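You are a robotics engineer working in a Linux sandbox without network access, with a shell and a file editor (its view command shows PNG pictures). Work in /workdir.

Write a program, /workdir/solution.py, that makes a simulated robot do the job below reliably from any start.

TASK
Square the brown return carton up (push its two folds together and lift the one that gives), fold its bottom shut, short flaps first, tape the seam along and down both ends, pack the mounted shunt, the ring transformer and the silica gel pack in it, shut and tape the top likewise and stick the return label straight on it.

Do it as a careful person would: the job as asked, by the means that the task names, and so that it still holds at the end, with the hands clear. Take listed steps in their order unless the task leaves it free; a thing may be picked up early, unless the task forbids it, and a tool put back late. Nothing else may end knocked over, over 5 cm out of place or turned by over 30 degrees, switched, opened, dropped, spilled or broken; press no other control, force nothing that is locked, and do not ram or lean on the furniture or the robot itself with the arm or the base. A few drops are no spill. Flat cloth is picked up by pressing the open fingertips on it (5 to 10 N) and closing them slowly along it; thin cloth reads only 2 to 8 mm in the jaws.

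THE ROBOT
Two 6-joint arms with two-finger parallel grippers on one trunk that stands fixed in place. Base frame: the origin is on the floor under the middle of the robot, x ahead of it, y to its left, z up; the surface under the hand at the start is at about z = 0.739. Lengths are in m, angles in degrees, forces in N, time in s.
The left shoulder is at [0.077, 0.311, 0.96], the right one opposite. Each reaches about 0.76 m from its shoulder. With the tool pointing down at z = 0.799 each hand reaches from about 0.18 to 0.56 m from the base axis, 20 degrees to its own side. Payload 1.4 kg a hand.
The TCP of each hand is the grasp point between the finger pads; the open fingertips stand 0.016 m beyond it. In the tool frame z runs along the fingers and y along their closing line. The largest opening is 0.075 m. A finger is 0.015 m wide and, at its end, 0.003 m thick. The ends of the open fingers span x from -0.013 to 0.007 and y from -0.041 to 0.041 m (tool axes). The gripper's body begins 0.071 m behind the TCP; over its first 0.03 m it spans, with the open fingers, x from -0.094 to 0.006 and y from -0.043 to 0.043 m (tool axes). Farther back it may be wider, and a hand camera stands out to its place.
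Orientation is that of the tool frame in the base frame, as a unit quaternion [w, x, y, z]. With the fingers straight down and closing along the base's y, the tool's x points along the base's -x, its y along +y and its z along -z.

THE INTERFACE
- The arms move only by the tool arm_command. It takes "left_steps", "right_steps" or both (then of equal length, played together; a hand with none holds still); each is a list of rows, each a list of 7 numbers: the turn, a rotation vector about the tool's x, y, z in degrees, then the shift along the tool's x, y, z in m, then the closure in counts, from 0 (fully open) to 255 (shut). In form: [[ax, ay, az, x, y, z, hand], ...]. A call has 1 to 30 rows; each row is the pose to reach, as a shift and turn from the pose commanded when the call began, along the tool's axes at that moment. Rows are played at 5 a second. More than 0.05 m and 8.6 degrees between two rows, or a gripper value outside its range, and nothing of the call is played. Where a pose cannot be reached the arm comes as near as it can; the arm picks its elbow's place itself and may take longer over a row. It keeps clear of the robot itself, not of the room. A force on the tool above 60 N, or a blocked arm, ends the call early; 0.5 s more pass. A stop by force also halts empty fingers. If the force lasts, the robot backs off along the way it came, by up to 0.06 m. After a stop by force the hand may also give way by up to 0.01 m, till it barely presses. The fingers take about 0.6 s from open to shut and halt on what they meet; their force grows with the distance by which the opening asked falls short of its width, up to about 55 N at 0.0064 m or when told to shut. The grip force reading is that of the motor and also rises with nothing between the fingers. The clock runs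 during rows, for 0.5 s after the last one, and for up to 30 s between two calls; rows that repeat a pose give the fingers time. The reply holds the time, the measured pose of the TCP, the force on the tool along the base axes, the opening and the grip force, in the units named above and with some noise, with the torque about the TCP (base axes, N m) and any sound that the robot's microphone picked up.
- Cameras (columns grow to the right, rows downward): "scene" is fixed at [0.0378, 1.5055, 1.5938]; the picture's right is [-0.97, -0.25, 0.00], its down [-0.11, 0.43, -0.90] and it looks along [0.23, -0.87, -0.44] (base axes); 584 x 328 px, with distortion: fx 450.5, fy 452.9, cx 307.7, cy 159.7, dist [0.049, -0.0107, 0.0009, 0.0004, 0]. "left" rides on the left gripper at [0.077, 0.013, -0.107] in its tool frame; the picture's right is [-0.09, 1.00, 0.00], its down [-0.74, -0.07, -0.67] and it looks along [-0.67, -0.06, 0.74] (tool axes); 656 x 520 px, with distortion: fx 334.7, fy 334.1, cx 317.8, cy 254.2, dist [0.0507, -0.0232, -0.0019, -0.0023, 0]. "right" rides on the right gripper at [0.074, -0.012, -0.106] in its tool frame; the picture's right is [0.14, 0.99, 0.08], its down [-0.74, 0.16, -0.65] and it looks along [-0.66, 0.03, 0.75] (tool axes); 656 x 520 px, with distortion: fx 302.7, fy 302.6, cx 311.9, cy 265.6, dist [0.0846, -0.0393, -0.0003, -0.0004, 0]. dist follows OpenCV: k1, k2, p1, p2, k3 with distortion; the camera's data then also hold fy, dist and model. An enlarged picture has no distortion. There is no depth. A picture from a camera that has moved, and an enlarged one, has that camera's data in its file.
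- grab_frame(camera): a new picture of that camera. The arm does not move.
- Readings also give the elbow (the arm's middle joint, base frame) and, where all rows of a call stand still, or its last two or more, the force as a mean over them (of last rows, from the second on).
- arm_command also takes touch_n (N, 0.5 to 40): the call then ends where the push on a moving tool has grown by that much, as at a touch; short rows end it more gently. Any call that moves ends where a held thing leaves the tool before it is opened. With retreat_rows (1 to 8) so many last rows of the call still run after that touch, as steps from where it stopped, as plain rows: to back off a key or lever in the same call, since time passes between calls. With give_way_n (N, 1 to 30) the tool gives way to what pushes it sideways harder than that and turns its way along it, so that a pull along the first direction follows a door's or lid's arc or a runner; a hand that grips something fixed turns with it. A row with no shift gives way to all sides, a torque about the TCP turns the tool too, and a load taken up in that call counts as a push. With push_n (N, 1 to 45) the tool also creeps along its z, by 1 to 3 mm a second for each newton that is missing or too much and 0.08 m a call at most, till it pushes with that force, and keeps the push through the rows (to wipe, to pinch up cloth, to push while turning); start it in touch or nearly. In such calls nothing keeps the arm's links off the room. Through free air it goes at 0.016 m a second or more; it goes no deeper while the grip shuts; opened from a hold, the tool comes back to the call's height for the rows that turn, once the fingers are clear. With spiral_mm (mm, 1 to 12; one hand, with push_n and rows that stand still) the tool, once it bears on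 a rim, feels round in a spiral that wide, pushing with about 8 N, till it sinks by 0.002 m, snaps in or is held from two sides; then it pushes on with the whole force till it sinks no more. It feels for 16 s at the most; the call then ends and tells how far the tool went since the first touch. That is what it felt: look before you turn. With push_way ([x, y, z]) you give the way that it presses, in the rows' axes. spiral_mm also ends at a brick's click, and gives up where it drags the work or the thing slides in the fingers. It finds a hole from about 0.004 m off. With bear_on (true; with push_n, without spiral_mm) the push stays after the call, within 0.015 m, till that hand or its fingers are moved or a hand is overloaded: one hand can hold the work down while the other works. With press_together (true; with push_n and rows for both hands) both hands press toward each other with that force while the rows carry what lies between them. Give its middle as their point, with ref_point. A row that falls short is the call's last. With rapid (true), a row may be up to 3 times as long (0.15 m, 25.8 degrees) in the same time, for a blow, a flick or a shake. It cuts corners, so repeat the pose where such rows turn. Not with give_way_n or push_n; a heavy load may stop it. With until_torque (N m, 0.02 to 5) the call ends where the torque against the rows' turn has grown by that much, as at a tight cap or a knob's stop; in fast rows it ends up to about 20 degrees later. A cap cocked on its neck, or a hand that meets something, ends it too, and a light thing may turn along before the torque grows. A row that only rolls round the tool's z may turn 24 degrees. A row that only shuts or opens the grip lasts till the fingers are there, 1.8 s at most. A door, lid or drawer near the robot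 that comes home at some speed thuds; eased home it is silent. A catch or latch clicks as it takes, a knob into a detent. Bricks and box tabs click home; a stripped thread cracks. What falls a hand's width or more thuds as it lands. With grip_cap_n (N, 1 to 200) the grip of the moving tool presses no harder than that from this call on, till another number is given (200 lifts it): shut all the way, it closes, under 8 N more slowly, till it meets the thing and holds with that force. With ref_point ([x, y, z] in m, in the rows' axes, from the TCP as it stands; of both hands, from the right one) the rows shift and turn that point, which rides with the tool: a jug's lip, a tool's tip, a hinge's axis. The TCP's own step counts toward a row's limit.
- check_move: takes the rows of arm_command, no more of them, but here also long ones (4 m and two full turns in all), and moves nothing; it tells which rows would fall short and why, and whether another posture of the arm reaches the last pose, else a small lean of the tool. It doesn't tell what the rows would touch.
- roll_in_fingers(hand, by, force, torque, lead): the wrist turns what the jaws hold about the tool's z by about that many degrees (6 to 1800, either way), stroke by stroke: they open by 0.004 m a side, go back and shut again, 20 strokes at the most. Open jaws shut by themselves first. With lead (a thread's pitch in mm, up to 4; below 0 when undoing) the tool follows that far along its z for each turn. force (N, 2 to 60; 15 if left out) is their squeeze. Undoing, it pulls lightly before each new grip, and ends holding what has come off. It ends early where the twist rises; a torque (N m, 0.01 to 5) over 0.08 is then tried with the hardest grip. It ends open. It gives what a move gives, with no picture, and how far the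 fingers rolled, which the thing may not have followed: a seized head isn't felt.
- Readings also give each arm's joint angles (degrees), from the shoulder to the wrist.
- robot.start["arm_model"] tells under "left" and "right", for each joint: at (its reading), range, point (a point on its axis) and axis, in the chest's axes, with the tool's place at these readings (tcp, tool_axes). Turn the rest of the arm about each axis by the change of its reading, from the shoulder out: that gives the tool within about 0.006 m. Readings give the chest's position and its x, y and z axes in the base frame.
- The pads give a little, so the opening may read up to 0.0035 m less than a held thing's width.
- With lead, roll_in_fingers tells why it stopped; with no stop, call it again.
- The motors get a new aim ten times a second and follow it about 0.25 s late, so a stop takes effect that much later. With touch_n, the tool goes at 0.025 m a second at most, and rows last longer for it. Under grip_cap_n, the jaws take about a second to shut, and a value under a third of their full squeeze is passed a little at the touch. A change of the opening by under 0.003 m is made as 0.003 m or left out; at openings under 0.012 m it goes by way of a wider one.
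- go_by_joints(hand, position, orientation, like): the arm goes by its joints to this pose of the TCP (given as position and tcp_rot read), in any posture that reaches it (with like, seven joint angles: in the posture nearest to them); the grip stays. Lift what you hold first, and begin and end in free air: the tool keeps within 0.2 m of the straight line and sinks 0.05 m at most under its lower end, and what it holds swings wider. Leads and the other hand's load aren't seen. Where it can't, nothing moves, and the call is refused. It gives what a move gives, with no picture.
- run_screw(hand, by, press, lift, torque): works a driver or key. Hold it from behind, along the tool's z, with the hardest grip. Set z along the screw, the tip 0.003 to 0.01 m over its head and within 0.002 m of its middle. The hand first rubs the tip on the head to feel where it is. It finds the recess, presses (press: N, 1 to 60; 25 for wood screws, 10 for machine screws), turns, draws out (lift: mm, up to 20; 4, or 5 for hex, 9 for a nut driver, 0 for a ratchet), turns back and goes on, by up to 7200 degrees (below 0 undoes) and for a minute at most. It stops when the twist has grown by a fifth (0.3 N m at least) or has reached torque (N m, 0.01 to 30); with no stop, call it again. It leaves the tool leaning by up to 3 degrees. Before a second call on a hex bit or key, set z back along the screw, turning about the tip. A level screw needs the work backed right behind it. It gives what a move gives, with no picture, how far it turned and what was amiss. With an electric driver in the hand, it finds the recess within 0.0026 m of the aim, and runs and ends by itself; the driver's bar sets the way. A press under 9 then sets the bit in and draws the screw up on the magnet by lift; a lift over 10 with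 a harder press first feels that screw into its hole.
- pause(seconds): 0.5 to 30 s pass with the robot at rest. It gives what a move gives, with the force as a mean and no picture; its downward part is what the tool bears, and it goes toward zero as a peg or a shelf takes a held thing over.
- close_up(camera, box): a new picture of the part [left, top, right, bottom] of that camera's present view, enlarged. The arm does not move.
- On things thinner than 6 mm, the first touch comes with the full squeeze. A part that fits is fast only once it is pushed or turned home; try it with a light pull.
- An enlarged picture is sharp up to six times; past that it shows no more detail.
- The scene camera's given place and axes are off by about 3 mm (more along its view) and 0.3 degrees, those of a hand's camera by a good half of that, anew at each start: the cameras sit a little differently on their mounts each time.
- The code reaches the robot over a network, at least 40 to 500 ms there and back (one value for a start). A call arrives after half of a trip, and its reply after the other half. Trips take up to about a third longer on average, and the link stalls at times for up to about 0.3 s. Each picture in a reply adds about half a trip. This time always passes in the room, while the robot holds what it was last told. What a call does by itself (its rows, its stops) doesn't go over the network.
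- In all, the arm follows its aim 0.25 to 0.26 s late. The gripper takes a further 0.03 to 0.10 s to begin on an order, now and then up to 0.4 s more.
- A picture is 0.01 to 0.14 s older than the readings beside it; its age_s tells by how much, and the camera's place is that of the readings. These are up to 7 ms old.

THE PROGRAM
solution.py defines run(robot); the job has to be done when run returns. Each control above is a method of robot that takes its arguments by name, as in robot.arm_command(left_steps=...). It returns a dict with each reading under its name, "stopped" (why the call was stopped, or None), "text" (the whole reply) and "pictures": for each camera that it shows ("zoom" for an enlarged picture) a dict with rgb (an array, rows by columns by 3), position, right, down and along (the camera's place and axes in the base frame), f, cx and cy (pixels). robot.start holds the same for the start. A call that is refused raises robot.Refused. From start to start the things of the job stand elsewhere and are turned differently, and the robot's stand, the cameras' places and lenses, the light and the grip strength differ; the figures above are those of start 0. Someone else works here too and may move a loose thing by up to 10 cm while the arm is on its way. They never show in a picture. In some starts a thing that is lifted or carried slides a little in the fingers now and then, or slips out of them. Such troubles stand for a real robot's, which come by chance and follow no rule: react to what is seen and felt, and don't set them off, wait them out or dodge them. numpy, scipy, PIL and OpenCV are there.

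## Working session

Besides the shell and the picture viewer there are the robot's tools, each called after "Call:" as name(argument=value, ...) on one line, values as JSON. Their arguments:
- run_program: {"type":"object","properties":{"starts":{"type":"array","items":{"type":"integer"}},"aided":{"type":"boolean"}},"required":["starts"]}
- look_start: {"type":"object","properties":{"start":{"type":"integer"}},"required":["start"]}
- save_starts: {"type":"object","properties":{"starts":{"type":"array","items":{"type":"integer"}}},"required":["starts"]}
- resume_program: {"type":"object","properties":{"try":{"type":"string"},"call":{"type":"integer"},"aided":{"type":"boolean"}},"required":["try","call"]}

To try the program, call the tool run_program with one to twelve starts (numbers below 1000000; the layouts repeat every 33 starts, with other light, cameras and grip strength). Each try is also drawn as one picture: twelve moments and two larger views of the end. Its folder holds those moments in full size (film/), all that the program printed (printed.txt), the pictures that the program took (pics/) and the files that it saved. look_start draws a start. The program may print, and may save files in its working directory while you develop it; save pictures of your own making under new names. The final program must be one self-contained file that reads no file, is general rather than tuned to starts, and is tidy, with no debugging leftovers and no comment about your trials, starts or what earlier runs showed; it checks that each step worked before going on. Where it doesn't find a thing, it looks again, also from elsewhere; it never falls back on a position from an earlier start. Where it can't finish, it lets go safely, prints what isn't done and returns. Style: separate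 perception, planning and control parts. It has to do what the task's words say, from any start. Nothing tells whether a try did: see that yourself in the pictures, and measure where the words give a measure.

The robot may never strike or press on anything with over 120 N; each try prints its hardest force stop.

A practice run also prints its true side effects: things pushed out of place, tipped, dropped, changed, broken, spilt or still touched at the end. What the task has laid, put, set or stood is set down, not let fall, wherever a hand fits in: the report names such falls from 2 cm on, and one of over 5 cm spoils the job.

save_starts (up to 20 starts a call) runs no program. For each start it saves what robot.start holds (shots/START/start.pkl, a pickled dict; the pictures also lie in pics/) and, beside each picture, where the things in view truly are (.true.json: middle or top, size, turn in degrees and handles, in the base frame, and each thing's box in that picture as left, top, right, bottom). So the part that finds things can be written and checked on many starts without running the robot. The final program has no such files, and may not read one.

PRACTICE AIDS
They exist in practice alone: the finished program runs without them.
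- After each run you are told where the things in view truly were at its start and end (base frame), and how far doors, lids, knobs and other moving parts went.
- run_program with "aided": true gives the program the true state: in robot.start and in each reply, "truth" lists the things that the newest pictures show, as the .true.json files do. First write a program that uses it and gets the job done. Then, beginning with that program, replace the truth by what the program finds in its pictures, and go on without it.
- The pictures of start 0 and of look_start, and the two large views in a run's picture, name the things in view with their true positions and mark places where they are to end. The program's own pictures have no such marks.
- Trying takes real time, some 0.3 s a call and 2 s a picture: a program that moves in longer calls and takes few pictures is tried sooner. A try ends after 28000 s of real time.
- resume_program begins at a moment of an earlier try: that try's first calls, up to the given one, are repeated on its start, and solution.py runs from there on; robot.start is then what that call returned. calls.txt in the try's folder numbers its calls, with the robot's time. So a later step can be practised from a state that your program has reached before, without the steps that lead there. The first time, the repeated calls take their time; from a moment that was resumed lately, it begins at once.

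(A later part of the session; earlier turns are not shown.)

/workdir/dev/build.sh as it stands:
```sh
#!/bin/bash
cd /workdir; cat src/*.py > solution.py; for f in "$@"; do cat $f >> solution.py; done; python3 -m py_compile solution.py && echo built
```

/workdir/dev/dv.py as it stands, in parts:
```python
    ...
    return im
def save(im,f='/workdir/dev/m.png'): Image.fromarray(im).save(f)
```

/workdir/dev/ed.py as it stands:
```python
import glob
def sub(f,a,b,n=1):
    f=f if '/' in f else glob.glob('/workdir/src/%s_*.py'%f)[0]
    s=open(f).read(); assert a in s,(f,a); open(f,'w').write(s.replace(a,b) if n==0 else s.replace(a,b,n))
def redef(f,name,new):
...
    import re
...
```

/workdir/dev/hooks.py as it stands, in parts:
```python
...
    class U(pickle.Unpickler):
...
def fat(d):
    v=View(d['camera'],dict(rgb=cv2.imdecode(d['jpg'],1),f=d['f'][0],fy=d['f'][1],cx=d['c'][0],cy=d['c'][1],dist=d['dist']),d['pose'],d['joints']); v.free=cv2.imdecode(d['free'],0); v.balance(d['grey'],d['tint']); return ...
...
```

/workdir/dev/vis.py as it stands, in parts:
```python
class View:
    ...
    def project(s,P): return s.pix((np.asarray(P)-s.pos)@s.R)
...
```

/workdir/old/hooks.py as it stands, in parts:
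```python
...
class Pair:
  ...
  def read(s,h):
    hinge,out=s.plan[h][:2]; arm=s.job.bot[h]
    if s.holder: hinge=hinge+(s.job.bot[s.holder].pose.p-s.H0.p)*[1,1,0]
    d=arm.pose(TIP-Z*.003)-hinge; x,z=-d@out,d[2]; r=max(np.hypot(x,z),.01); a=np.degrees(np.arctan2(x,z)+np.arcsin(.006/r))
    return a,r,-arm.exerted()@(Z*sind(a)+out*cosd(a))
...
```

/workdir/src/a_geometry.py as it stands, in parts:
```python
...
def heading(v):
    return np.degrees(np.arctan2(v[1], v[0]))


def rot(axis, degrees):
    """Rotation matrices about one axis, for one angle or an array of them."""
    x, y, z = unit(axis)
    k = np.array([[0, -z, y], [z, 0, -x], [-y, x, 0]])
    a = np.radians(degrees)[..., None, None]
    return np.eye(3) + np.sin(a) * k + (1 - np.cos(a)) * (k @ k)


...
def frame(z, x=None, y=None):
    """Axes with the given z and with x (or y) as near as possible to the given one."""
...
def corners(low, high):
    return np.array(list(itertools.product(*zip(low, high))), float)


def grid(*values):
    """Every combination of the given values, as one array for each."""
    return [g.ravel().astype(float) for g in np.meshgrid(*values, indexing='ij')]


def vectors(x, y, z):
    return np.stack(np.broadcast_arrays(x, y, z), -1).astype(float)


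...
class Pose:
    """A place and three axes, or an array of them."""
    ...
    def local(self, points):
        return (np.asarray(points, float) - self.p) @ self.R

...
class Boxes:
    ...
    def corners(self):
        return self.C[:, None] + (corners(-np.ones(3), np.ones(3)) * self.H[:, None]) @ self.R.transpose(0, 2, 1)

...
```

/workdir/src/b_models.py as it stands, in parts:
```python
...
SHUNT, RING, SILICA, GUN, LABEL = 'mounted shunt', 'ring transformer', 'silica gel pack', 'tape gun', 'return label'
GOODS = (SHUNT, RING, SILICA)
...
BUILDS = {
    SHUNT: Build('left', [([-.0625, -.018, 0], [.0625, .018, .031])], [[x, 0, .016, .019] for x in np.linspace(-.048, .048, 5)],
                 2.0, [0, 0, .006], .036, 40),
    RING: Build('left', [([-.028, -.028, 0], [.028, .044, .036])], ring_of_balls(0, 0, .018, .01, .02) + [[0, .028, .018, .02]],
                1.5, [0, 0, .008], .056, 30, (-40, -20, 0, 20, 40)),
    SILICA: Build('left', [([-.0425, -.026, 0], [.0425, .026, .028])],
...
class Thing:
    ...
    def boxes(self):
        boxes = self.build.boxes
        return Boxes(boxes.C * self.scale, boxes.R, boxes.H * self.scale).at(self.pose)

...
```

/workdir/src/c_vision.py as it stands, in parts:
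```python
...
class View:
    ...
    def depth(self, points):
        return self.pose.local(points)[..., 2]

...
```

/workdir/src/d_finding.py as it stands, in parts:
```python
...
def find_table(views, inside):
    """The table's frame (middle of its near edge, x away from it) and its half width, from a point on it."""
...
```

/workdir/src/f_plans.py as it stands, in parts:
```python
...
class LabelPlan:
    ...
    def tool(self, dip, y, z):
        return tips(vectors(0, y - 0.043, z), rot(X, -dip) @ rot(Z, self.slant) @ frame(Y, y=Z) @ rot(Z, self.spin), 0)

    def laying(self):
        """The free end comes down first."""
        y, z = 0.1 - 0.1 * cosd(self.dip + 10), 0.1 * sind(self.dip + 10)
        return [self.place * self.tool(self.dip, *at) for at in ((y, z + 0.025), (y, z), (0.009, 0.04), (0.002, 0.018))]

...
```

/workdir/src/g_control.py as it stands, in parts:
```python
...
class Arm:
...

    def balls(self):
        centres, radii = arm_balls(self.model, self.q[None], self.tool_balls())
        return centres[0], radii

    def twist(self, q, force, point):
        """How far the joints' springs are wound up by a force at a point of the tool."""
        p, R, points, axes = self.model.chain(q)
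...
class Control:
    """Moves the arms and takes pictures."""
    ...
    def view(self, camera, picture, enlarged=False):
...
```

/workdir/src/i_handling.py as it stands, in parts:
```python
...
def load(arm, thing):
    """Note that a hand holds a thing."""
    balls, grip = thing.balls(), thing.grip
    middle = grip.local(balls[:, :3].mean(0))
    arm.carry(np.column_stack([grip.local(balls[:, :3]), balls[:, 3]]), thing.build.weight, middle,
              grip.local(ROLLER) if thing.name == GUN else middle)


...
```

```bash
    "replace a def/class (top level or method) by name"
    import re
    f=glob.glob('/workdir/src/%s_*.py'%f)[0]; L=open(f).read().split('\n')
    i=[k for k,l in enumerate(L) if re.match(r'\s*(def|class) %s\b'%name,l)]; assert len(i)==1,(name,i); i=i[0]
    ind=len(L[i])-len(L[i].lstrip()); j=i+1
    while j<len(L) and (not L[j].strip() or len(L[j])-len(L[j].lstrip())>ind): j+=1
    if new.strip():
        while not L[j-1].strip(): j-=1
    open(f,'w').write('\n'.join(L[:i]+(new.strip('\n').split('\n') if new.strip() else [])+L[j:]))
E
cat > dev/hooks.py <<'E'


# ---- dev hooks
import pickle, io, os, time, traceback, sys
np.set_printoptions(precision=3,suppress=True,linewidth=190)
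DRY=__name__=='sol'; CELL=[None]; RESUME={}; STOP_AFTER=99; SNAP=set(); TRIES=None; KEEP=[]
def log(*a):
    spy=CELL[0].bot.robot
    with open('log.txt','a') as f: print('%d t%.0f'%(spy.n,spy.time),*a,file=f)
class Spy:
    def __init__(s,robot):
        s.r=robot; s.start=robot.start; s.Refused=robot.Refused; s.truth={}; s.fresh={}; s.n=0; s.log=[]; s.time=0; s.said={}; s.note(robot.start)
        s.scene=robot.start.get('pictures',{}).get('scene')
    def note(s,o):
        if o.get('truth') is not None and o.get('pictures'):
            s.fresh={t['name'].replace('brown return carton ',''):dict(t,n=s.n) for t in o['truth']}; s.truth.update(s.fresh)
        s.time=o.get('time',s.time)
        if not s.n: return o
        for k in o:
            if k not in('text','pictures','truth','stopped') and not k.startswith(('left_','right_','chest','time','arm_model','taken')) and 'allow a turn' not in k and 'of its own' not in k and 'stopped in row' not in k and 'stops so far' not in k: log('NOTE',k[:100],str(o[k])[:120])
        if o.get('stopped'): log('STOP',o['stopped'][:150])
        return o
    def __getattr__(s,k):
        f=getattr(s.r,k)
        def g(**kw):
            s.n+=1; o=s.note(f(**kw)); s.log.append((s.n,k,[x.name for x in traceback.extract_stack() if x.name not in('g','w','run','attempt')][-7:],kw,{a:b for a,b in o.items() if a not in('pictures','truth')})); return o
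        return g
class _P(pickle.Pickler):
    def persistent_id(s,o):
        if isinstance(o,Spy): return '@robot'
        if isinstance(o,Build): return '#'+[k for k,b in BUILDS.items() if b is o][0]
        if isinstance(o,type) and globals().get(o.__name__) is o and o.__module__==Spy.__module__: return o.__name__
def dump(o,name):
    with open(name,'wb') as f: _P(f).dump(o)
def undump(path,spy=None):
    class U(pickle.Unpickler):
        def persistent_load(s,k): return spy if k=='@robot' else BUILDS[k[1:]] if k[0]=='#' else globals()[k]
    return U(open(path,'rb')).load()
def checkpoint(cell,k):
    spy=cell.bot.robot; cell.bot.pause(0.5); dump((cell,k,spy.truth,spy.n,spy.scene),'%d.ckpt'%k)
    with open('ckpts.txt','a') as f: print(k,spy.n,spy.time,*cell.bot['left'].q,*cell.bot['right'].q,file=f)
PANEL_NAMES=['brown return carton','right wall','back wall','left wall']+[w+' '+e+' flap' for e in('bottom','top') for w in('front','right','back','left')]
TRUE_NAME={GUN:'red tape gun'}
def true_carton(cell,since=0):
    spy=cell.bot.robot; F={k:t for k,t in spy.truth.items() if t['n']>=since}
    ks=[i for i,k in enumerate(PANEL_NAMES) if k in F]
    if len(ks)<3: return None
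    op=[F[k]['now'] if k!='back wall' else 180-F[k]['now'] for k in PANEL_NAMES[1:4] if k in F]; op=op[0] if op else spy.truth['left wall']['now']
    fl=np.array([spy.truth.get(k,{}).get('now',0.) for k in PANEL_NAMES[4:]]); A=carton_panels(op,fl).C[ks]; B=np.array([F[PANEL_NAMES[i]]['centre'] for i in ks])
    R=Rotation.align_vectors(B-B.mean(0),A-A.mean(0))[0].as_matrix()
    return Carton(getattr(cell,'gauge',Pose())*Pose(B.mean(0)-R@A.mean(0),R),op,fl)
def true_thing(cell,name,since=0):
    T=cell.bot.robot.truth.get(TRUE_NAME.get(name,name))
    if not T or T['n']<since: return None
    P=getattr(cell,'gauge',Pose())*Pose(T['centre'],rot(Z,T['yaw']))
    return P*Pose(-.008*Y) if name==RING else P
def cs(c): return '%s yaw %.0f up %s op %.0f fl %s'%(c.middle.round(3),heading(c.pose.R[:,0]),c.upper_end,c.opening,c.flaps.round().astype(int))
def cerr(c,t): return 'no truth' if t is None else 'ERR %s r %s op %.1f fl %s'%(((c.middle-t.middle)*1e3).round().astype(int),turn_vector(c.pose.R@t.pose.R.T).round(1),c.opening-t.opening,(c.flaps-t.flaps).round().astype(int))
def terr(cell,name,pose,since):
    t=true_thing(cell,name,since); return 'no truth' if t is None else 'ERR %s %.1f'%(((pose.p-t.p)*1e3).round()[:2],wrap(heading(pose.R[:,0])-heading(t.R[:,0]),180 if name in(SHUNT,SILICA) else 360))
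def slim(v): return dict(camera=v.camera,jpg=cv2.imencode('.png',v.rgb)[1],f=v.f,c=v.c,dist=v.dist,pose=v.pose,free=cv2.imencode('.png',v.free)[1],grey=v.grey,tint=v.tint,joints=v.joints)
def fat(d):
    v=View(d['camera'],dict(rgb=cv2.imdecode(d['jpg'],1),f=d['f'][0],fy=d['f'][1],cx=d['c'][0],cy=d['c'][1],dist=d['dist']),d['pose'],d['joints']); v.free=cv2.imdecode(d['free'],0); v.balance(d['grey'],d['tint']); return v
def snap(tag,at=None,r=.25,cam='scene'):
    cell=CELL[0]; spy=cell.bot.robot
    if DRY: return
    if cam=='scene':
        c=spy.scene; v=View('scene',c,camera_pose(c)); p=cell.carton.middle+.03*Z if at is None else at; H,W=c['rgb'].shape[:2]
        u,w=v.project(p); k=min(W/2-1,(H/2-1)/.7,c['f']/v.depth(p)*r); u=np.clip(u,k,W-1-k); w=np.clip(w,k*.7,H-1-k*.7)
        o=spy.close_up(camera='scene',box=[int(a) for a in(u-k,w-k*.7,u+k,w+k*.7)])['pictures']['zoom']
    else: o=spy.grab_frame(camera=cam)['pictures'][cam]
    cv2.imwrite('snap_%04d_%s.jpg'%(spy.n,tag),o['rgb'][...,::-1]); t=true_carton(cell,spy.n); log('SNAP',tag,cs(t) if t else '')
def spy_on(owner,name,after=None,before=None):
    f=owner[name] if isinstance(owner,dict) else getattr(owner,name)
    def w(*a,**k):
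        n=CELL[0].bot.robot.n+1
        if before: before(*a,**k)
        try: r=f(*a,**k)
        except Failure as e: log('FAIL',name,e); raise
        if after: after(r,n,*a,**k)
        if name in SNAP: snap(name)
        return r
    if isinstance(owner,dict): owner[name]=w
    else: setattr(owner,name,w)
def install():
    G=globals()
    def looked(v,n,bot,cam,box=None):
        v.n=n
        if not DRY: dump((slim(v),CELL[0].carton,true_carton(CELL[0],n),{k:true_thing(CELL[0],k,n) for k in BUILDS},{h:(bot[h].pose,bot[h].opening) for h in HANDS},CELL[0].things),'view_%04d.pkl'%n)
    spy_on(Control,'look',looked)
    def gauge(r,n,cell,*a):
        cell.gauge=Pose(); t=true_carton(cell)
        if t: cell.gauge=cell.carton.pose*t.pose.inverse()
        log('CAL',len(cell.bot.calibration.sightings),cell.bot.calibration.solve(cell.carton.pose)[1].round(1),cerr(cell.carton,t))
    if not DRY: spy_on(Workcell,'calibrate',gauge)
    spy_on(Workcell,'lay_out',lambda r,n,c,d,h,l:log('DESK',d.p,heading(d.R[:,0]),h,'leaflet',l.p))
    spy_on(G,'find_flat_carton',lambda r,n,*a:log('FLAT',r and cerr(Carton(r),true_carton(CELL[0]))))
    spy_on(G,'fit_carton',lambda r,n,views,*a,**k:log('FIT',[v.n for v in views],'%.2f/%d'%(r[1].share,r[1].count),cerr(r[0],true_carton(CELL[0],views[0].n))))
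    spy_on(Workcell,'see_carton',lambda r,n,c,*a,**k:log('CARTON',cs(c.carton)))
    def sighted(tag,name,s,views): log(tag,name,[v.n for v in views[-2:]],s and '%s %.0f m %.2f v %.2f s %.2f %s'%(s.pose.p[:2],heading(s.pose.R[:,0]),s.match,s.visible,s.scale,terr(CELL[0],name,s.pose,0)))
    spy_on(G,'find_thing',lambda r,n,name,views,*a:name==FLAT or sighted('FIND',name,r,views))
    spy_on(G,'confirm_thing',lambda r,n,t,v:sighted('GLANCE',t.name,r,[v]))
    spy_on(G,'taped_share',lambda r,n,*a:log('TAPED',r))
    spy_on(Control,'grip',lambda r,n,b,h,v,*a:v==SHUT and r>.001 and log('GRIP',h,r))
    spy_on(G,'best_of',lambda r,n,p,what:log('PLAN',what,r[0].margins[0].round(),[x for x in r[1:] if isinstance(x,str)]))
    spy_on(G,'best_pair',lambda r,n,o:log('PAIR',traceback.extract_stack()[-3].name,*[o[h].margins[r[h]].round() for h in HANDS],'gap %.0f'%(1e3*o['right'].gap)))
    spy_on(G,'plan_parking',lambda r,n,c,t,*a:log('PARK',t.name,r[1].p[:2],round(heading(r[1].R[:,0]))))
    spy_on(G,'plan_flat_place',lambda r,n,c:log('FLATPLACE',c.carton.pose.p[:2],round(heading(c.carton.pose.R[:,0])),r.pose.p[:2],round(heading(r.pose.R[:,0]))))
    if not DRY: spy_on(Push,'read',lambda r,n,p,arm,d:log(' push',arm.hand,'%.0f r %.0f F %.1f'%(r[0],r[1]*1e3,norm(arm.force)),np.round(np.multiply(d,1e3))))
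    def rolled(r,n,t,*a,**k): arm=t.bot['right']; log(' roll',a[:3],(t.seam.local(arm.pose(arm.point))*1e3).round(),(arm.exerted()@t.seam.R).round(1))
    if not DRY: spy_on(Taping,'roll',rolled)
    for name in 'pick put pull drag_flat open_walls carry_by_flap tip_over bend hold_shut steady set_down let_go press_label pinch approach'.split():
        spy_on(G,name,before=None if name in('pinch','approach') else lambda *a,name=name,**k:log('>'+name,*[x.name if isinstance(x,Thing) else x for x in a if isinstance(x,(str,Thing))]))
    for name in('first_half','second_half','cut'): spy_on(Taping,name)
def run(robot):
    spy=Spy(robot); first=0; t0=time.time(); cell=None
    if robot.start['time']>1:
        q=np.concatenate([inverse(h,read_pose(robot.start,h).p,read_pose(robot.start,h).R) for h in HANDS]); import glob
        c=[(norm(np.array(l.split()[3:],float)-q)+abs(float(l.split()[2])-robot.start['time'])/50,f[:-9]+l.split()[0]+'.ckpt') for f in sorted(glob.glob('/workdir/runs/*/ckpts.txt')) for l in open(f)]
        cell,first,truth,spy.n,spy.scene=undump(min(c)[1],spy); spy.truth={**truth,**spy.truth}; cell.bot._take(robot.start); print('RESUME',min(c))
    CELL[0]=cell=cell or Workcell(spy); install(); extra(cell)
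    try:
        for k in range(first,min(len(STEPS),STOP_AFTER+1)):
            log('=====',k,STEPS[k][0])
            if not attempt(cell,*STEPS[k]): print('FAILED',k,STEPS[k][0]); attempt(cell,'let go',let_go); break
            checkpoint(cell,k+1)
        else: print('DONE')
    except Exception as e:
        print('ERROR',repr(e),[(f.name,f.lineno) for f in traceback.extract_tb(e.__traceback__) if f.name!='w'][1:9])
    print('real %.0f cpu %.0f'%(time.time()-t0,time.process_time())); pickle.dump(spy.log,open('log.pkl','wb'))
def extra(cell): pass
E
cat > dev/dry.py <<'E'
# kinematic dry run of solution.py (reach and python errors only): dry.py start [start...]
import sys,re,os,pickle,glob,json,shutil,numpy as np
os.environ['OMP_NUM_THREADS']='1'
src=open('/workdir/solution.py').read()
for n in map(int,sys.argv[1:]):
    G={'__name__':'sol'}; exec(compile(src,'solution.py','exec'),G); globals().update({k:v for k,v in G.items() if k[0]!='_' and k not in('n','G','src')})
    d='/tmp/dry/%d'%n; shutil.rmtree(d,ignore_errors=True); os.makedirs(d); os.chdir(d); T=json.load(open('/workdir/dev/layouts.json'))[str(n)]
    class R:
        class Refused(Exception): pass
        def __init__(s):
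            s.s0=pickle.load(open('/workdir/shots/%d/start.pkl'%n,'rb')); s.t=0
            s.p={h:read_pose(s.s0,h) for h in HANDS}; s.w={h:.075 for h in s.p}; s.start=s.reply(); s.start['pictures']=s.s0['pictures']
        def reply(s,stopped=None):
            o={'stopped':stopped,'time':s.t,'text':'','pictures':{}}
            for h,p in s.p.items():
                q=Rotation.from_matrix(p.R).as_quat(); o.update({h+'_position':p.p,h+'_tcp_rot':q[[3,0,1,2]],h+'_force':[0,0,0],h+'_moment':[0,0,0],h+'_grip_width':max(s.w[h],.002),h+'_grip_force':0})
            return o
        def arm_command(s,**k):
            for h in s.p:
                if h+'_steps' in k:
                    rows=k[h+'_steps']; i=len(rows)//4 if 'touch_n' in k else len(rows)-1; r=rows[i]; s.p[h]=s.p[h]*Pose(r[3:6],turn_matrix(r[:3])); s.w[h]=.075*(1-r[6]/255)
            s.t+=len(rows)*.2+.8; return s.reply('stopped in row %d as was asked'%(i+1) if 'touch_n' in k else None)
        def pause(s,seconds): return s.reply()
        def go_by_joints(s,**k): return s.reply()
    rng=np.random.default_rng(n)
    def survey(c):
        c.table=T['table']; P=lambda k,z:Pose([*T[k][:2],c.table+z],rot(Z,T[k][2]))
        c.carton=Carton(P('carton',.002)); c.rest(*HANDS); desk=P('desk',0); c.lay_out(desk,.6,desk*Pose([.46,0,0],LEAFLET_TILT))
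        for k in BUILDS: c.things[k]=Thing(k,P(k,LOOKS[k].level))
    def see_carton(c,*a,**k):
        c.carton=c.carton.moved(c.carton.slide(c.carton.middle+rng.normal(0,.004,3),rng.normal(0,1.5))); return [c.carton_view(h) for h in HANDS]
    play=Control._play
    def _play(b,plans,*a,**k):
        r=play(b,plans,*a,**k)
        for h in plans: b[h].q=b[h].aim
        return r
    def read(a,reply):
        if a.q is None: p=read_pose(reply,a.hand); a.q=inverse(a.hand,p.p,p.R)
        a.opening,a.felt=reply[a.hand+'_grip_width'],np.zeros(3)
    class V: pass
    Control._play=_play; Arm.read=read; Control.look=lambda *a:V()
    Workcell.survey=survey; Workcell.see_carton=see_carton; Workcell.glance=lambda c,t:True; Workcell.check_carton=lambda c,h:None
    Workcell.see=lambda c,t:c.watch(t.hand,t.pose.p,(.28,.36))
    G['check_hold']=lambda *a:None; G['is_taped']=lambda *a:True; G['STEPS']=(('find',survey),)+STEPS[1:]
    exec(open('/workdir/dev/drymore.py').read())
    print('--',n,end=' '); r=R(); G['run'](r); print('robot t %.0f'%r.t,flush=True)
E
touch dev/drymore.py
python3 - <<'E'
import json,glob,numpy as np
names=set()
for n in range(33):
    for m in (n,n+99):
        for f in glob.glob(f'/workdir/shots/{m}/pics/*.true.json'):
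            d=json.load(open(f)); d=d.get('things',d) if isinstance(d,dict) else d
            for t in d: names.add(t['name'])
            if n==9 and 'scene' in f and m==n: print([t for t in d if 'carton' not in t['name'] and t['name'] not in('mounted shunt','red tape gun','silica gel pack','return label')])
print([k for k in names if 'carton' not in k])
E
```

```text
[{'name': 'ring transformer', 'centre': [0.707, 0.185, 0.764], 'size': [0.056, 0.072, 0.037], 'yaw': -98.0, 'tilt': 0, 'foot_top_z': [0.746, 0.783], 'box': [213, 185, 242, 208]}]
['red tape gun', 'mounted shunt', 'leaflet', 'silica gel pack', 'ring transformer', 'return label']
```

```bash
cd /workdir && cat > dev/d.py <<'E'
import sys,glob,json,pickle,time
from PIL import Image
exec(''.join(open(f).read() for f in sorted(glob.glob('/workdir/src/*.py'))))
exec(open('/workdir/dev/hooks.py').read())
def loadpic(f):
    c=json.load(open(f[:-4]+'.json')); c['rgb']=np.array(Image.open(f).convert('RGB')); return c
def save(im,f='/workdir/dev/m.png'): Image.fromarray(im).save(f)
def truth(n):
    T={}
    for f in glob.glob(f'/workdir/shots/{n}/pics/*.true.json'):
        d=json.load(open(f)); d=d.get('things',d) if isinstance(d,dict) else d
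        for t in d: T[t['name'].replace('brown return carton ','')]=t
    return T
def mont(ims,cols,sc=1):
    ims=[cv2.resize(i,None,fx=sc,fy=sc,interpolation=cv2.INTER_AREA if sc<1 else cv2.INTER_CUBIC) for i in ims]
    h=max(i.shape[0] for i in ims);w=max(i.shape[1] for i in ims); M=np.zeros((-(-len(ims)//cols)*h,cols*w,3),np.uint8)
    for k,i in enumerate(ims): r,c=divmod(k,cols); M[r*h:r*h+i.shape[0],c*w:c*w+i.shape[1]]=i
    save(M)
def start_views(n):
    class R: start=pickle.load(open(f'/workdir/shots/{n}/start.pkl','rb'))
    b=Control(R); return b,{c:b.view(c,R.start['pictures'][c]) for c in('scene','left','right')}
def rd(n,run='*'): return sorted(glob.glob('/workdir/runs/%s_start%d'%(run,n)))[-1]
def V(n,k,run='*'):
    "view, believed carton, true carton, true things, arms, things"
    d=undump(sorted(glob.glob('/workdir/runs/%s_start%d/view_%04d.pkl'%(run,n,k)))[-1]); return (fat(d[0]),*d[1:])
def draw(im,v,boxes,col=(0,255,0)):
    for c in boxes.corners():
        if v.depth(c).min()>.02:
            p=v.project(c).astype(int)
            for i,j in itertools.combinations(range(8),2):
                if bin(i^j).count('1')==1 and (i&1 or boxes.H[:,2].max()>.003): cv2.line(im,tuple(map(int,p[i])),tuple(map(int,p[j])),col,1)
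    return im
def tag(im,t): im=np.ascontiguousarray(im); cv2.putText(im,str(t),(4,30),0,1,(255,255,0),2); return im
E
cat > dev/t.py <<'E'
exec(open('/workdir/dev/d.py').read())
out={}
for n in range(33):
    T={**truth(n+99),**truth(n)}
    for f in glob.glob('/workdir/runs/061_start%d/shots.pkl'%n):
        for s in pickle.load(open(f,'rb')): T={**s[-1],**T}
    z=min(t['foot_top_z'][0] for t in truth(n).values() if 'foot_top_z' in t); o={'table':z}
    for k,name in [('carton','brown return carton'),(GUN,'red tape gun')]+[(g,g) for g in GOODS+(LABEL,)]:
        if name in T: t=T[name]; p=Pose(t['centre'],rot(Z,t['yaw']))([0,-.008*(k==RING),0]); o[k]=[p[0],p[1],t['yaw']]
    b,v=start_views(n); c=o.get('carton',[.45,0]); desk,hw=find_table([v['scene']],np.array([c[0],c[1]-.06,z])); o['desk']=[*desk.p[:2],heading(desk.R[:,0])]
    L=T.get('leaflet'); print(n,np.round(o['desk'],2),round(hw,2),L and (desk.local(L['centre'])[:2].round(2),round(L['yaw']-o['desk'][2])),[k for k in ('carton',*BUILDS) if k not in o]); out[n]=o
json.dump(out,open('/workdir/dev/layouts.json','w'))
E
python3 dev/t.py 2>&1 | sed 's/array//g'
```

```text
0 [ 0.24 -0.13 -8.25] 0.6 (([ 0.57, -0.05]), -97) []
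1 [  0.3    0.19 -10.5 ] 0.17 None []
2 [ 0.24 -0.08 -0.75] 0.6 (([0.55, 0.08]), -84) []
3 [0.24 0.25 8.25] 0.39 None []
4 [ 0.23 -0.12 -9.75] 0.49 None []
5 [ 0.36 -0.02  9.75] 0.37 (([ 0.59, -0.01]), -90) []
6 [  0.3    0.05 -12.75] 0.5 (([ 0.58, -0.08]), -85) []
7 [ 0.21 -0.06 10.5 ] 0.6 (([0.54, 0.15]), -95) []
8 [ 0.21  0.1  12.  ] 0.6 None []
9 [ 0.15  0.1  -0.75] 0.35 None []
10 [0.25 0.06 3.  ] 0.38 None []
11 [0.23 0.1  2.25] 0.17 None ['carton']
12 [0.26 0.14 3.  ] 0.42 None []
13 [ 0.29  0.35 -9.75] 0.3 None []
14 [ 0.24  0.1  -2.25] 0.16 None []
15 [ 0.22  0.25 -6.75] 0.2 None []
16 [  0.31   0.28 -13.5 ] 0.28 None []
17 [ 0.29  0.07 -6.  ] 0.36 None []
18 [0.21 0.14 5.25] 0.44 None []
19 [ 0.21 -0.07  3.75] 0.6 None []
20 [0.28 0.12 6.  ] 0.5 None []
21 [  0.32   0.33 -11.25] 0.26 (([ 0.55, -0.36]), -79) []
22 [ 0.22 -0.03 -2.25] 0.61 None ['return label']
23 [ 0.22  0.2  -2.25] 0.15 None []
24 [0.22 0.2  5.25] 0.45 None []
25 [ 0.21 -0.01 -0.75] 0.6 None []
26 [ 0.27  0.23 -0.75] 0.43 None []
27 [  0.22  -0.12 -12.  ] 0.6 None ['carton']
28 [0.23 0.43 9.  ] 0.27 None []
29 [0.19 0.18 7.5 ] 0.43 None []
30 [ 0.23  0.03 -1.5 ] 0.6 None []
31 [0.3  0.19 3.  ] 0.43 (([ 0.56, -0.  ]), -81) []
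32 [ 0.22 -0.05 -9.  ] 0.6 None ['return label']
```

```bash
cd /workdir && cat > dev/t.py <<'E'
exec(open('/workdir/dev/d.py').read())
L=json.load(open('/workdir/dev/layouts.json'))
L['11']['carton']=[.42,.14,-88]; L['27']['carton']=[.38,-.09,-78]; L['22'][LABEL]=[.58,-.45,-90]; L['32'][LABEL]=[.5,-.52,-100]; L['9']['desk']=[.27,.04,0]
for n,o in L.items():
    d=Pose([*o['desk'][:2],0],rot(Z,float(o['desk'][2]))); m=Pose([*o['carton'][:2],0],rot(Z,float(o['carton'][2])))(X*.075)
    y=min(d.local(m)[1],d.local([*o[LABEL][:2],0])[1]+.5); o['desk'][:2]=d(y*Y)[:2].tolist()
    for k in o: o[k]=np.array(o[k],float).tolist()
json.dump(L,open('/workdir/dev/layouts.json','w'))
E
python3 dev/t.py; python3 - <<'E'
exec(open('/workdir/dev/ed.py').read())
sub('f','''    def laying(self):''','''    def balls(self):
        """Balls that fill the label as it hangs from the fingers, in the tool frame."""
        x, y = grid((-0.022, 0.022), (-0.02, 0.01, 0.04))
        return np.column_stack([self.tool(0.0, 0, 0).local(vectors(x, y, 0)), 0.016 + 0 * x])

    def laying(self):''')
E
cat > dev/b.sh <<'E'
#!/bin/bash
cd /workdir; dev/build.sh dev/hooks.py dev/e1.py >/dev/null && [ -n "$1" ] && OMP_NUM_THREADS=1 OPENBLAS_NUM_THREADS=1 python3 dev/dry.py "$@"; true
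E
echo > dev/e1.py; time dev/b.sh 9; cat /tmp/dry/9/log.txt | grep -v GRIP | cut -c1-150
```

```text
-- 9 DONE
real 18 cpu 19
robot t 1063
0 t0 ===== 0 find
4 t6 DESK [0.27  0.051 0.746] 0.0 0.6 leaflet [0.73  0.051 0.746]
5 t6 ===== 1 square the carton up
5 t6 FLATPLACE [0.489 0.125] -80 [0.47 0.12] -80
5 t6 PARK tape gun [ 0.395 -0.349] -75
5 t6 >pick tape gun
10 t18 >put tape gun
11 t23 >set_down tape gun
15 t30 >open_walls
23 t50 STOP stopped in row 2 as was asked
34 t87 CARTON [0.487 0.12  0.825] yaw -79 up None op 85 fl [0 0 0 0 0 0 0 0]
35 t87 ===== 2 fold the short bottom flaps
35 t87 PLAN stand the carton up [20. 59. inf] ['right']
35 t87 >carry_by_flap right
48 t130 CARTON [ 0.435 -0.002  0.878] yaw -90 up 0 op 85 fl [0 0 0 0 0 0 0 0]
48 t130 PAIR plan_short_flap [ 25. 151.  11.] [ 15. 127.   3.] gap 26
52 t137 >bend left
70 t172 CARTON [ 0.433 -0.001  0.878] yaw -88 up 0 op 88 fl [ 0 88  0  0  0  0  0  0]
70 t172 PAIR plan_short_flap [ 25. 129.  -0.] [ 15. 150.  39.] gap 79
75 t185 >bend right
93 t219 CARTON [0.433 0.009 0.878] yaw -87 up 0 op 88 fl [ 0 88  0 88  0  0  0  0]
94 t219 ===== 3 fold the long bottom flaps
94 t219 PLAN turn the carton [ 32. 125.  46.] ['left']
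94 t219 >carry_by_flap left
106 t252 CARTON [0.447 0.006 0.878] yaw -30 up 0 op 88 fl [ 0 88  0 88  0  0  0  0]
106 t252 PAIR plan_long_flaps [ 30. 125.  16.] [ 34. 140.  26.] gap 35
106 t252 >bend
121 t288 CARTON [0.446 0.006 0.878] yaw -26 up 0 op 88 fl [52 88 52 88  0  0  0  0]
122 t288 ===== 4 tape the bottom
122 t288 >pick tape gun
127 t299 >hold_shut
127 t299 PLAN hold the flaps down [ 34. 140.  inf] []
142 t339 >steady
142 t339 PAIR plan_steady [ 39. 136.  13.] [38.  4. inf] gap 27
163 t396 >put tape gun
165 t404 >set_down tape gun
171 t420 CARTON [0.445 0.005 0.878] yaw -27 up 0 op 88 fl [90 90 90 90  0  0  0  0]
172 t420 ===== 5 turn the carton over
172 t420 >tip_over
172 t420 PAIR plan_tip_over [ 18. 102.  11.] [33. 33. 12.] gap 32
186 t460 CARTON [ 0.489 -0.021  0.863] yaw -29 up None op 88 fl [90 90 90 90  0  0  0  0]
186 t460 PLAN stand the carton up [17. 38. inf] ['right']
186 t460 >carry_by_flap right
199 t506 CARTON [ 0.423 -0.002  0.804] yaw 91 up 1 op 88 fl [90 90 90 90  0  0  0  0]
200 t506 ===== 6 pack the mounted shunt
200 t506 >pick mounted shunt
208 t529 >set_down mounted shunt
214 t544 CARTON [ 0.423 -0.     0.804] yaw 90 up 1 op 88 fl [90 90 90 90  0  0  0  0]
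215 t544 ===== 7 pack the ring transformer
215 t544 PARK ring transformer [0.545 0.276] -105
215 t544 >pick ring transformer
220 t557 >put ring transformer
221 t561 >set_down ring transformer
225 t568 >pick ring transformer
233 t595 >set_down ring transformer
239 t610 CARTON [0.423 0.004 0.804] yaw 89 up 1 op 88 fl [90 90 90 90  0  0  0  0]
240 t610 ===== 8 pack the silica gel pack
240 t610 PARK silica gel pack [0.57  0.326] -75
240 t610 >pick silica gel pack
245 t623 >put silica gel pack
246 t629 >set_down silica gel pack
250 t636 >pick silica gel pack
257 t659 >set_down silica gel pack
263 t674 CARTON [0.419 0.003 0.804] yaw 92 up 1 op 88 fl [90 90 90 90  0  0  0  0]
264 t674 ===== 9 fold the short top flaps
264 t674 PAIR plan_short_flap [27. 60.  2.] [ 41. 129.  13.] gap 14
268 t681 >bend right
287 t722 CARTON [ 0.414 -0.001  0.804] yaw 93 up 1 op 88 fl [90 90 90 90  0 88  0  0]
287 t722 PAIR plan_short_flap [ 36. 142.  44.] [26. 59. -1.] gap 51
291 t730 >bend left
309 t764 CARTON [ 0.413 -0.005  0.804] yaw 92 up 1 op 88 fl [90 90 90 90  0 88  0 88]
310 t764 ===== 10 fold the long top flaps
310 t764 PLAN turn the carton [ 35. 126.  45.] ['left']
310 t764 >carry_by_flap left
322 t794 CARTON [ 0.454 -0.004  0.804] yaw 147 up 1 op 88 fl [90 90 90 90  0 88  0 88]
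322 t794 PAIR plan_long_flaps [ 34. 113.  16.] [ 44. 112.  25.] gap 23
322 t794 >bend
336 t823 CARTON [ 0.455 -0.002  0.804] yaw 151 up 1 op 88 fl [90 90 90 90 52 88 52 88]
337 t823 ===== 11 tape the top
337 t823 >pick tape gun
342 t834 >hold_shut
342 t834 PLAN hold the flaps down [ 51. 112.  inf] []
356 t869 >steady
356 t869 PAIR plan_steady [ 40. 113.  13.] [32. 12. inf] gap 29
377 t926 >put tape gun
379 t935 >set_down tape gun
385 t948 CARTON [ 0.456 -0.004  0.804] yaw 150 up 1 op 88 fl [90 90 90 90 90 90 90 90]
386 t948 ===== 12 stick the label on
400 t998 CARTON [ 0.456 -0.002  0.804] yaw 151 up 1 op 88 fl [90 90 90 90 90 90 90 90]
400 t998 >press_label
400 t998 PLAN press the label on [ 13. 102.  inf] ['right']
412 t1031 CARTON [ 0.45  -0.005  0.804] yaw 151 up 1 op 88 fl [90 90 90 90 90 90 90 90]
413 t1031 ===== 13 put the tape gun back
413 t1031 >pick tape gun
418 t1044 >put tape gun
419 t1049 >set_down tape gun
real	0m18.891s
user	0m17.978s
sys	0m0.906s
```

```bash
cd /workdir && cat > dev/e1.py <<'E'
SNAP={'open_walls','hold_shut','first_half','second_half','cut','set_down','pick','pinch','bend'}
E
dev/b.sh
cp solution.py /tmp/sol_dry.py; sed -i "s#src=open('/workdir/solution.py').read()#src=open(os.environ.get('SOL','/workdir/solution.py')).read()#" dev/dry.py
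(SOL=/tmp/sol_dry.py OMP_NUM_THREADS=1 OPENBLAS_NUM_THREADS=1 nohup python3 dev/dry.py $(seq 0 32) > /tmp/dry_all.txt 2>&1 &)
```

```text
(no output)
```

Call:
run_program(starts=[9,2,30,0], aided=true)

```text
start 9: the program ran to its end; ended at 234 s after 88 calls; force stops 0; side effects: none; picture: runs/062_start9/film.png
truly, at the start (base frame, m): brown return carton middle [0.489, 0.125, 0.747], turned -80.0 degrees; mounted shunt middle [0.491, 0.417, 0.76], turned -88.0 degrees; brown return carton inside top [0.441, 0.117, 0.824], turned -80.0 degrees; ring transformer middle [0.707, 0.185, 0.764], turned -98.0 degrees; silica gel pack middle [0.705, 0.329, 0.761], turned 49.0 degrees; return label middle [0.583, -0.429, 0.821], turned -127.0 degrees; brown return carton back bottom flap middle [0.423, -0.038, 0.757], turned to 0.0 degrees (shut 90.0, open 0.0); brown return carton left bottom flap middle [0.395, 0.145, 0.754], turned to 0.0 degrees (shut 90.0, open 0.0); brown return carton front bottom flap middle [0.397, 0.109, 0.747], turned to 0.0 degrees (shut 90.0, open 0.0); brown return carton back wall middle [0.515, -0.022, 0.757], turned to 178.0 degrees (shut 90.0, open 0.0); brown return carton left wall middle [0.483, 0.16, 0.754], turned to 2.0 degrees (shut 90.0, open 0.0); brown return carton left top flap middle [0.572, 0.175, 0.754], turned to 0.0 degrees (shut 90.0, open 0.0); brown return carton back top flap middle [0.608, -0.006, 0.757], turned to 0.0 degrees (shut 90.0, open 0.0); brown return carton front top flap middle [0.582, 0.142, 0.747], turned to 0.0 degrees (shut 90.0, open 0.0); red tape gun middle [0.594, -0.266, 0.775], turned -14.0 degrees
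truly, at the end (base frame, m): brown return carton middle [0.489, 0.125, 0.747], turned -80.0 degrees; mounted shunt middle [0.491, 0.417, 0.76], turned -88.0 degrees; brown return carton inside top [0.441, 0.117, 0.824], turned -80.0 degrees; ring transformer middle [0.707, 0.185, 0.764], turned -98.0 degrees; silica gel pack middle [0.705, 0.329, 0.761], turned 49.0 degrees; return label middle [0.583, -0.429, 0.821], turned -127.0 degrees; brown return carton left bottom flap middle [0.395, 0.145, 0.754], turned to 0.0 degrees (shut 90.0, open 0.0); brown return carton front bottom flap middle [0.397, 0.109, 0.747], turned to 0.0 degrees (shut 90.0, open 0.0); brown return carton left wall middle [0.483, 0.16, 0.754], turned to 2.0 degrees (shut 90.0, open 0.0); label feeder middle [0.603, -0.445, 0.783], turned -127.0 degrees; brown return carton right bottom flap middle [0.433, -0.072, 0.75], turned to -0.0 degrees (shut 90.0, open 0.0)
truly, parts that move: brown return carton back bottom flap turns from 90 (shut) to 0 (open) degrees: 0 at the start, 0 to 0 on the way, 0 at the end; brown return carton left bottom flap turns from 90 (shut) to 0 (open) degrees: 0 at the start, 0 to 0 on the way, 0 at the end; brown return carton front bottom flap turns from 90 (shut) to 0 (open) degrees: 0 at the start, 0 to 0 on the way, 0 at the end; brown return carton back wall turns from 90 (shut) to 0 (open) degrees: 178 at the start, 178 to 178 on the way, 178 at the end; brown return carton left wall turns from 90 (shut) to 0 (open) degrees: 2 at the start, 2 to 2 on the way, 2 at the end; brown return carton left top flap turns from 90 (shut) to 0 (open) degrees: 0 at the start, 0 to 0 on the way, 0 at the end; brown return carton back top flap turns from 90 (shut) to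 0 (open) degrees: 0 at the start, 0 to 0 on the way, 0 at the end; brown return carton front top flap turns from 90 (shut) to 0 (open) degrees: 0 at the start, 0 to 0 on the way, 0 at the end
Trouble while trying to find the things: the right camera cannot get a view.
Trouble while trying to find the things: the right camera cannot get a view.
Trouble while trying to find the things: the right camera cannot get a view.
FAILED 0 find the things
real 197 cpu 20

start 2: the simulator could not run this start; take another

start 30: the program ran to its end; ended at 946 s after 433 calls; force stops 0; side effects: none; picture: runs/062_start30/film.png
truly, at the start (base frame, m): brown return carton middle [0.405, 0.128, 0.743], turned -91.0 degrees; mounted shunt middle [0.519, 0.299, 0.757], turned -19.0 degrees; brown return carton inside top [0.355, 0.129, 0.82], turned -91.0 degrees; ring transformer middle [0.303, 0.291, 0.759], turned -113.0 degrees; silica gel pack middle [0.621, 0.395, 0.755], turned 84.0 degrees; return label middle [0.628, -0.374, 0.817], turned -86.0 degrees; brown return carton back bottom flap middle [0.309, -0.021, 0.752], turned to 0.0 degrees (shut 90.0, open 0.0); brown return carton left bottom flap middle [0.316, 0.164, 0.75], turned to 0.0 degrees (shut 90.0, open 0.0); brown return carton front bottom flap middle [0.311, 0.129, 0.743], turned to 0.0 degrees (shut 90.0, open 0.0); brown return carton left wall middle [0.406, 0.163, 0.75], turned to 2.0 degrees (shut 90.0, open 0.0); brown return carton back wall middle [0.403, -0.022, 0.752], turned to 178.0 degrees (shut 90.0, open 0.0); brown return carton left top flap middle [0.496, 0.162, 0.75], turned to 0.0 degrees (shut 90.0, open 0.0); brown return carton back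 top flap middle [0.497, -0.023, 0.752], turned to 0.0 degrees (shut 90.0, open 0.0); brown return carton front top flap middle [0.499, 0.127, 0.743], turned to 0.0 degrees (shut 90.0, open 0.0); red tape gun middle [0.408, -0.283, 0.771], turned 18.0 degrees
truly, at the end (base frame, m): brown return carton middle [0.444, -0.085, 0.873], turned -24.0 degrees; mounted shunt middle [0.519, 0.3, 0.757], turned -18.0 degrees; brown return carton inside top [0.475, -0.015, 0.923], turned -24.0 degrees; ring transformer middle [0.303, 0.291, 0.759], turned -113.0 degrees; silica gel pack middle [0.621, 0.395, 0.755], turned 84.0 degrees; return label middle [0.628, -0.374, 0.817], turned -86.0 degrees; brown return carton left bottom flap middle [0.41, 0.013, 0.925], turned to 90.1 degrees (shut 90.0, open 0.0); brown return carton front bottom flap middle [0.46, -0.05, 0.929], turned to 90.3 degrees (shut 90.0, open 0.0); brown return carton back bottom flap middle [0.497, 0.018, 0.929], turned to 90.3 degrees (shut 90.0, open 0.0); red tape gun middle [0.357, -0.367, 0.771], turned 119.0 degrees; brown return carton left wall middle [0.376, 0.03, 0.873], turned to 87.4 degrees (shut 90.0, open 0.0); brown return carton right bottom flap middle [0.546, -0.045, 0.923], turned to 92.1 degrees (shut 90.0, open 0.0); brown return carton back wall middle [0.513, 0.053, 0.873], turned to 92.6 degrees (shut 90.0, open 0.0); brown return carton right wall middle [0.58, -0.062, 0.873], turned to 87.4 degrees (shut 90.0, open 0.0); brown return carton left top flap middle [0.377, 0.029, 0.783], turned to 0.9 degrees (shut 90.0, open 0.0); brown return carton front top flap middle [0.444, -0.084, 0.779], turned to 1.3 degrees (shut 90.0, open 0.0)
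truly, parts that move: brown return carton back bottom flap turns from 90 (shut) to 0 (open) degrees: 0 at the start, -5.2 to 90.4 on the way, 90.3 at the end; brown return carton left bottom flap turns from 90 (shut) to 0 (open) degrees: 0 at the start, 0 to 152.1 on the way, 90.1 at the end; brown return carton front bottom flap turns from 90 (shut) to 0 (open) degrees: 0 at the start, -2.6 to 90.3 on the way, 90.3 at the end; brown return carton left wall turns from 90 (shut) to 0 (open) degrees: 2 at the start, 2 to 135 on the way, 87.4 at the end; brown return carton back wall turns from 90 (shut) to 0 (open) degrees: 178 at the start, 45 to 178 on the way, 92.6 at the end; brown return carton left top flap turns from 90 (shut) to 0 (open) degrees: 0 at the start, 0 to 1 on the way, 0.9 at the end; brown return carton back top flap turns from 90 (shut) to 0 (open) degrees: 0 at the start, -0.1 to 1.4 on the way, -0.1 at the end; brown return carton front top flap turns from 90 (shut) to 0 (open) degrees: 0 at the start, -0.4 to 1.5 on the way, 1.3 at the end
Trouble while trying to tape the bottom: the tape does not cover the seam.
Trouble while trying to tape the bottom: the tape does not cover the seam.
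Trouble while trying to tape the bottom: a pose is out of the right arm's reach.
FAILED 4 tape the bottom
real 1231 cpu 43

start 0: the program ran to its end; ended at 277 s after 121 calls; force stops 0; side effects: none; picture: runs/062_start0/film.png
truly, at the start (base frame, m): brown return carton middle [0.42, -0.001, 0.74], turned -33.0 degrees; mounted shunt middle [0.651, 0.199, 0.755], turned 91.0 degrees; brown return carton inside top [0.393, -0.042, 0.817], turned -33.0 degrees; ring transformer middle [0.551, 0.141, 0.758], turned -12.0 degrees; silica gel pack middle [0.438, 0.328, 0.753], turned 167.0 degrees; brown return carton left bottom flap middle [0.341, -0.057, 0.747], turned to 0.0 degrees (shut 90.0, open 0.0); brown return carton front bottom flap middle [0.368, -0.079, 0.74], turned to 0.0 degrees (shut 90.0, open 0.0); brown return carton left wall middle [0.391, 0.018, 0.747], turned to 2.0 degrees (shut 90.0, open 0.0); brown return carton back bottom flap middle [0.493, -0.162, 0.75], turned to 0.0 degrees (shut 90.0, open 0.0); brown return carton back wall middle [0.545, -0.083, 0.75], turned to 178.0 degrees (shut 90.0, open 0.0); brown return carton left top flap middle [0.44, 0.093, 0.747], turned to 0.0 degrees (shut 90.0, open 0.0); brown return carton front top flap middle [0.472, 0.077, 0.74], turned to 0.0 degrees (shut 90.0, open 0.0); brown return carton back top flap middle [0.597, -0.005, 0.75], turned to 0.0 degrees (shut 90.0, open 0.0); red tape gun middle [0.46, -0.397, 0.768], turned -5.0 degrees
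truly, at the end (base frame, m): brown return carton middle [0.482, 0.026, 0.74], turned -72.0 degrees; mounted shunt middle [0.651, 0.199, 0.755], turned 91.0 degrees; brown return carton inside top [0.435, 0.011, 0.817], turned -72.0 degrees; ring transformer middle [0.561, 0.251, 0.758], turned -25.0 degrees; silica gel pack middle [0.438, 0.328, 0.753], turned 167.0 degrees; return label middle [0.482, -0.637, 0.814], turned -76.0 degrees; brown return carton left wall middle [0.472, 0.059, 0.747], turned to 2.0 degrees (shut 90.0, open 0.0); brown return carton back bottom flap middle [0.438, -0.145, 0.749], turned to 0.5 degrees (shut 90.0, open 0.0); brown return carton left bottom flap middle [0.386, 0.032, 0.747], turned to 0.4 degrees (shut 90.0, open 0.0); brown return carton left top flap middle [0.558, 0.087, 0.747], turned to 0.0 degrees (shut 90.0, open 0.0); brown return carton front bottom flap middle [0.393, -0.002, 0.74], turned to -0.0 degrees (shut 90.0, open 0.0); brown return carton back wall middle [0.528, -0.117, 0.75], turned to 178.0 degrees (shut 90.0, open 0.0); brown return carton right wall middle [0.538, -0.151, 0.743], turned to 2.0 degrees (shut 90.0, open 0.0); brown return carton front top flap middle [0.572, 0.054, 0.74], turned to 0.0 degrees (shut 90.0, open 0.0); red tape gun middle [0.384, -0.381, 0.768], turned -84.0 degrees; brown return carton right top flap middle [0.624, -0.123, 0.743], turned to -0.0 degrees (shut 90.0, open 0.0)
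truly, parts that move: brown return carton left bottom flap turns from 90 (shut) to 0 (open) degrees: 0 at the start, 0 to 0.4 on the way, 0.4 at the end; brown return carton front bottom flap turns from 90 (shut) to 0 (open) degrees: 0 at the start, 0 to 0 on the way, -0 at the end; brown return carton left wall turns from 90 (shut) to 0 (open) degrees: 2 at the start, 2 to 2 on the way, 2 at the end; brown return carton back bottom flap turns from 90 (shut) to 0 (open) degrees: 0 at the start, 0 to 0.5 on the way, 0.5 at the end; brown return carton back wall turns from 90 (shut) to 0 (open) degrees: 178 at the start, 178 to 178 on the way, 178 at the end; brown return carton left top flap turns from 90 (shut) to 0 (open) degrees: 0 at the start, 0 to 0 on the way, 0 at the end; brown return carton front top flap turns from 90 (shut) to 0 (open) degrees: 0 at the start, 0 to 0 on the way, 0 at the end; brown return carton back top flap turns from 90 (shut) to 0 (open) degrees: 0 at the start, 0 to 0 on the way, 0 at the end
Trouble while trying to square the carton up: a move was stopped: stopped in row 3 (left hand): the held thing left the tool; the commanded pose is now the measured one.
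Trouble while trying to square the carton up: a pose is out of the right arm's reach.
Trouble while trying to square the carton up: a pose is out of the right arm's reach.
FAILED 1 square the carton up
real 279 cpu 34
```

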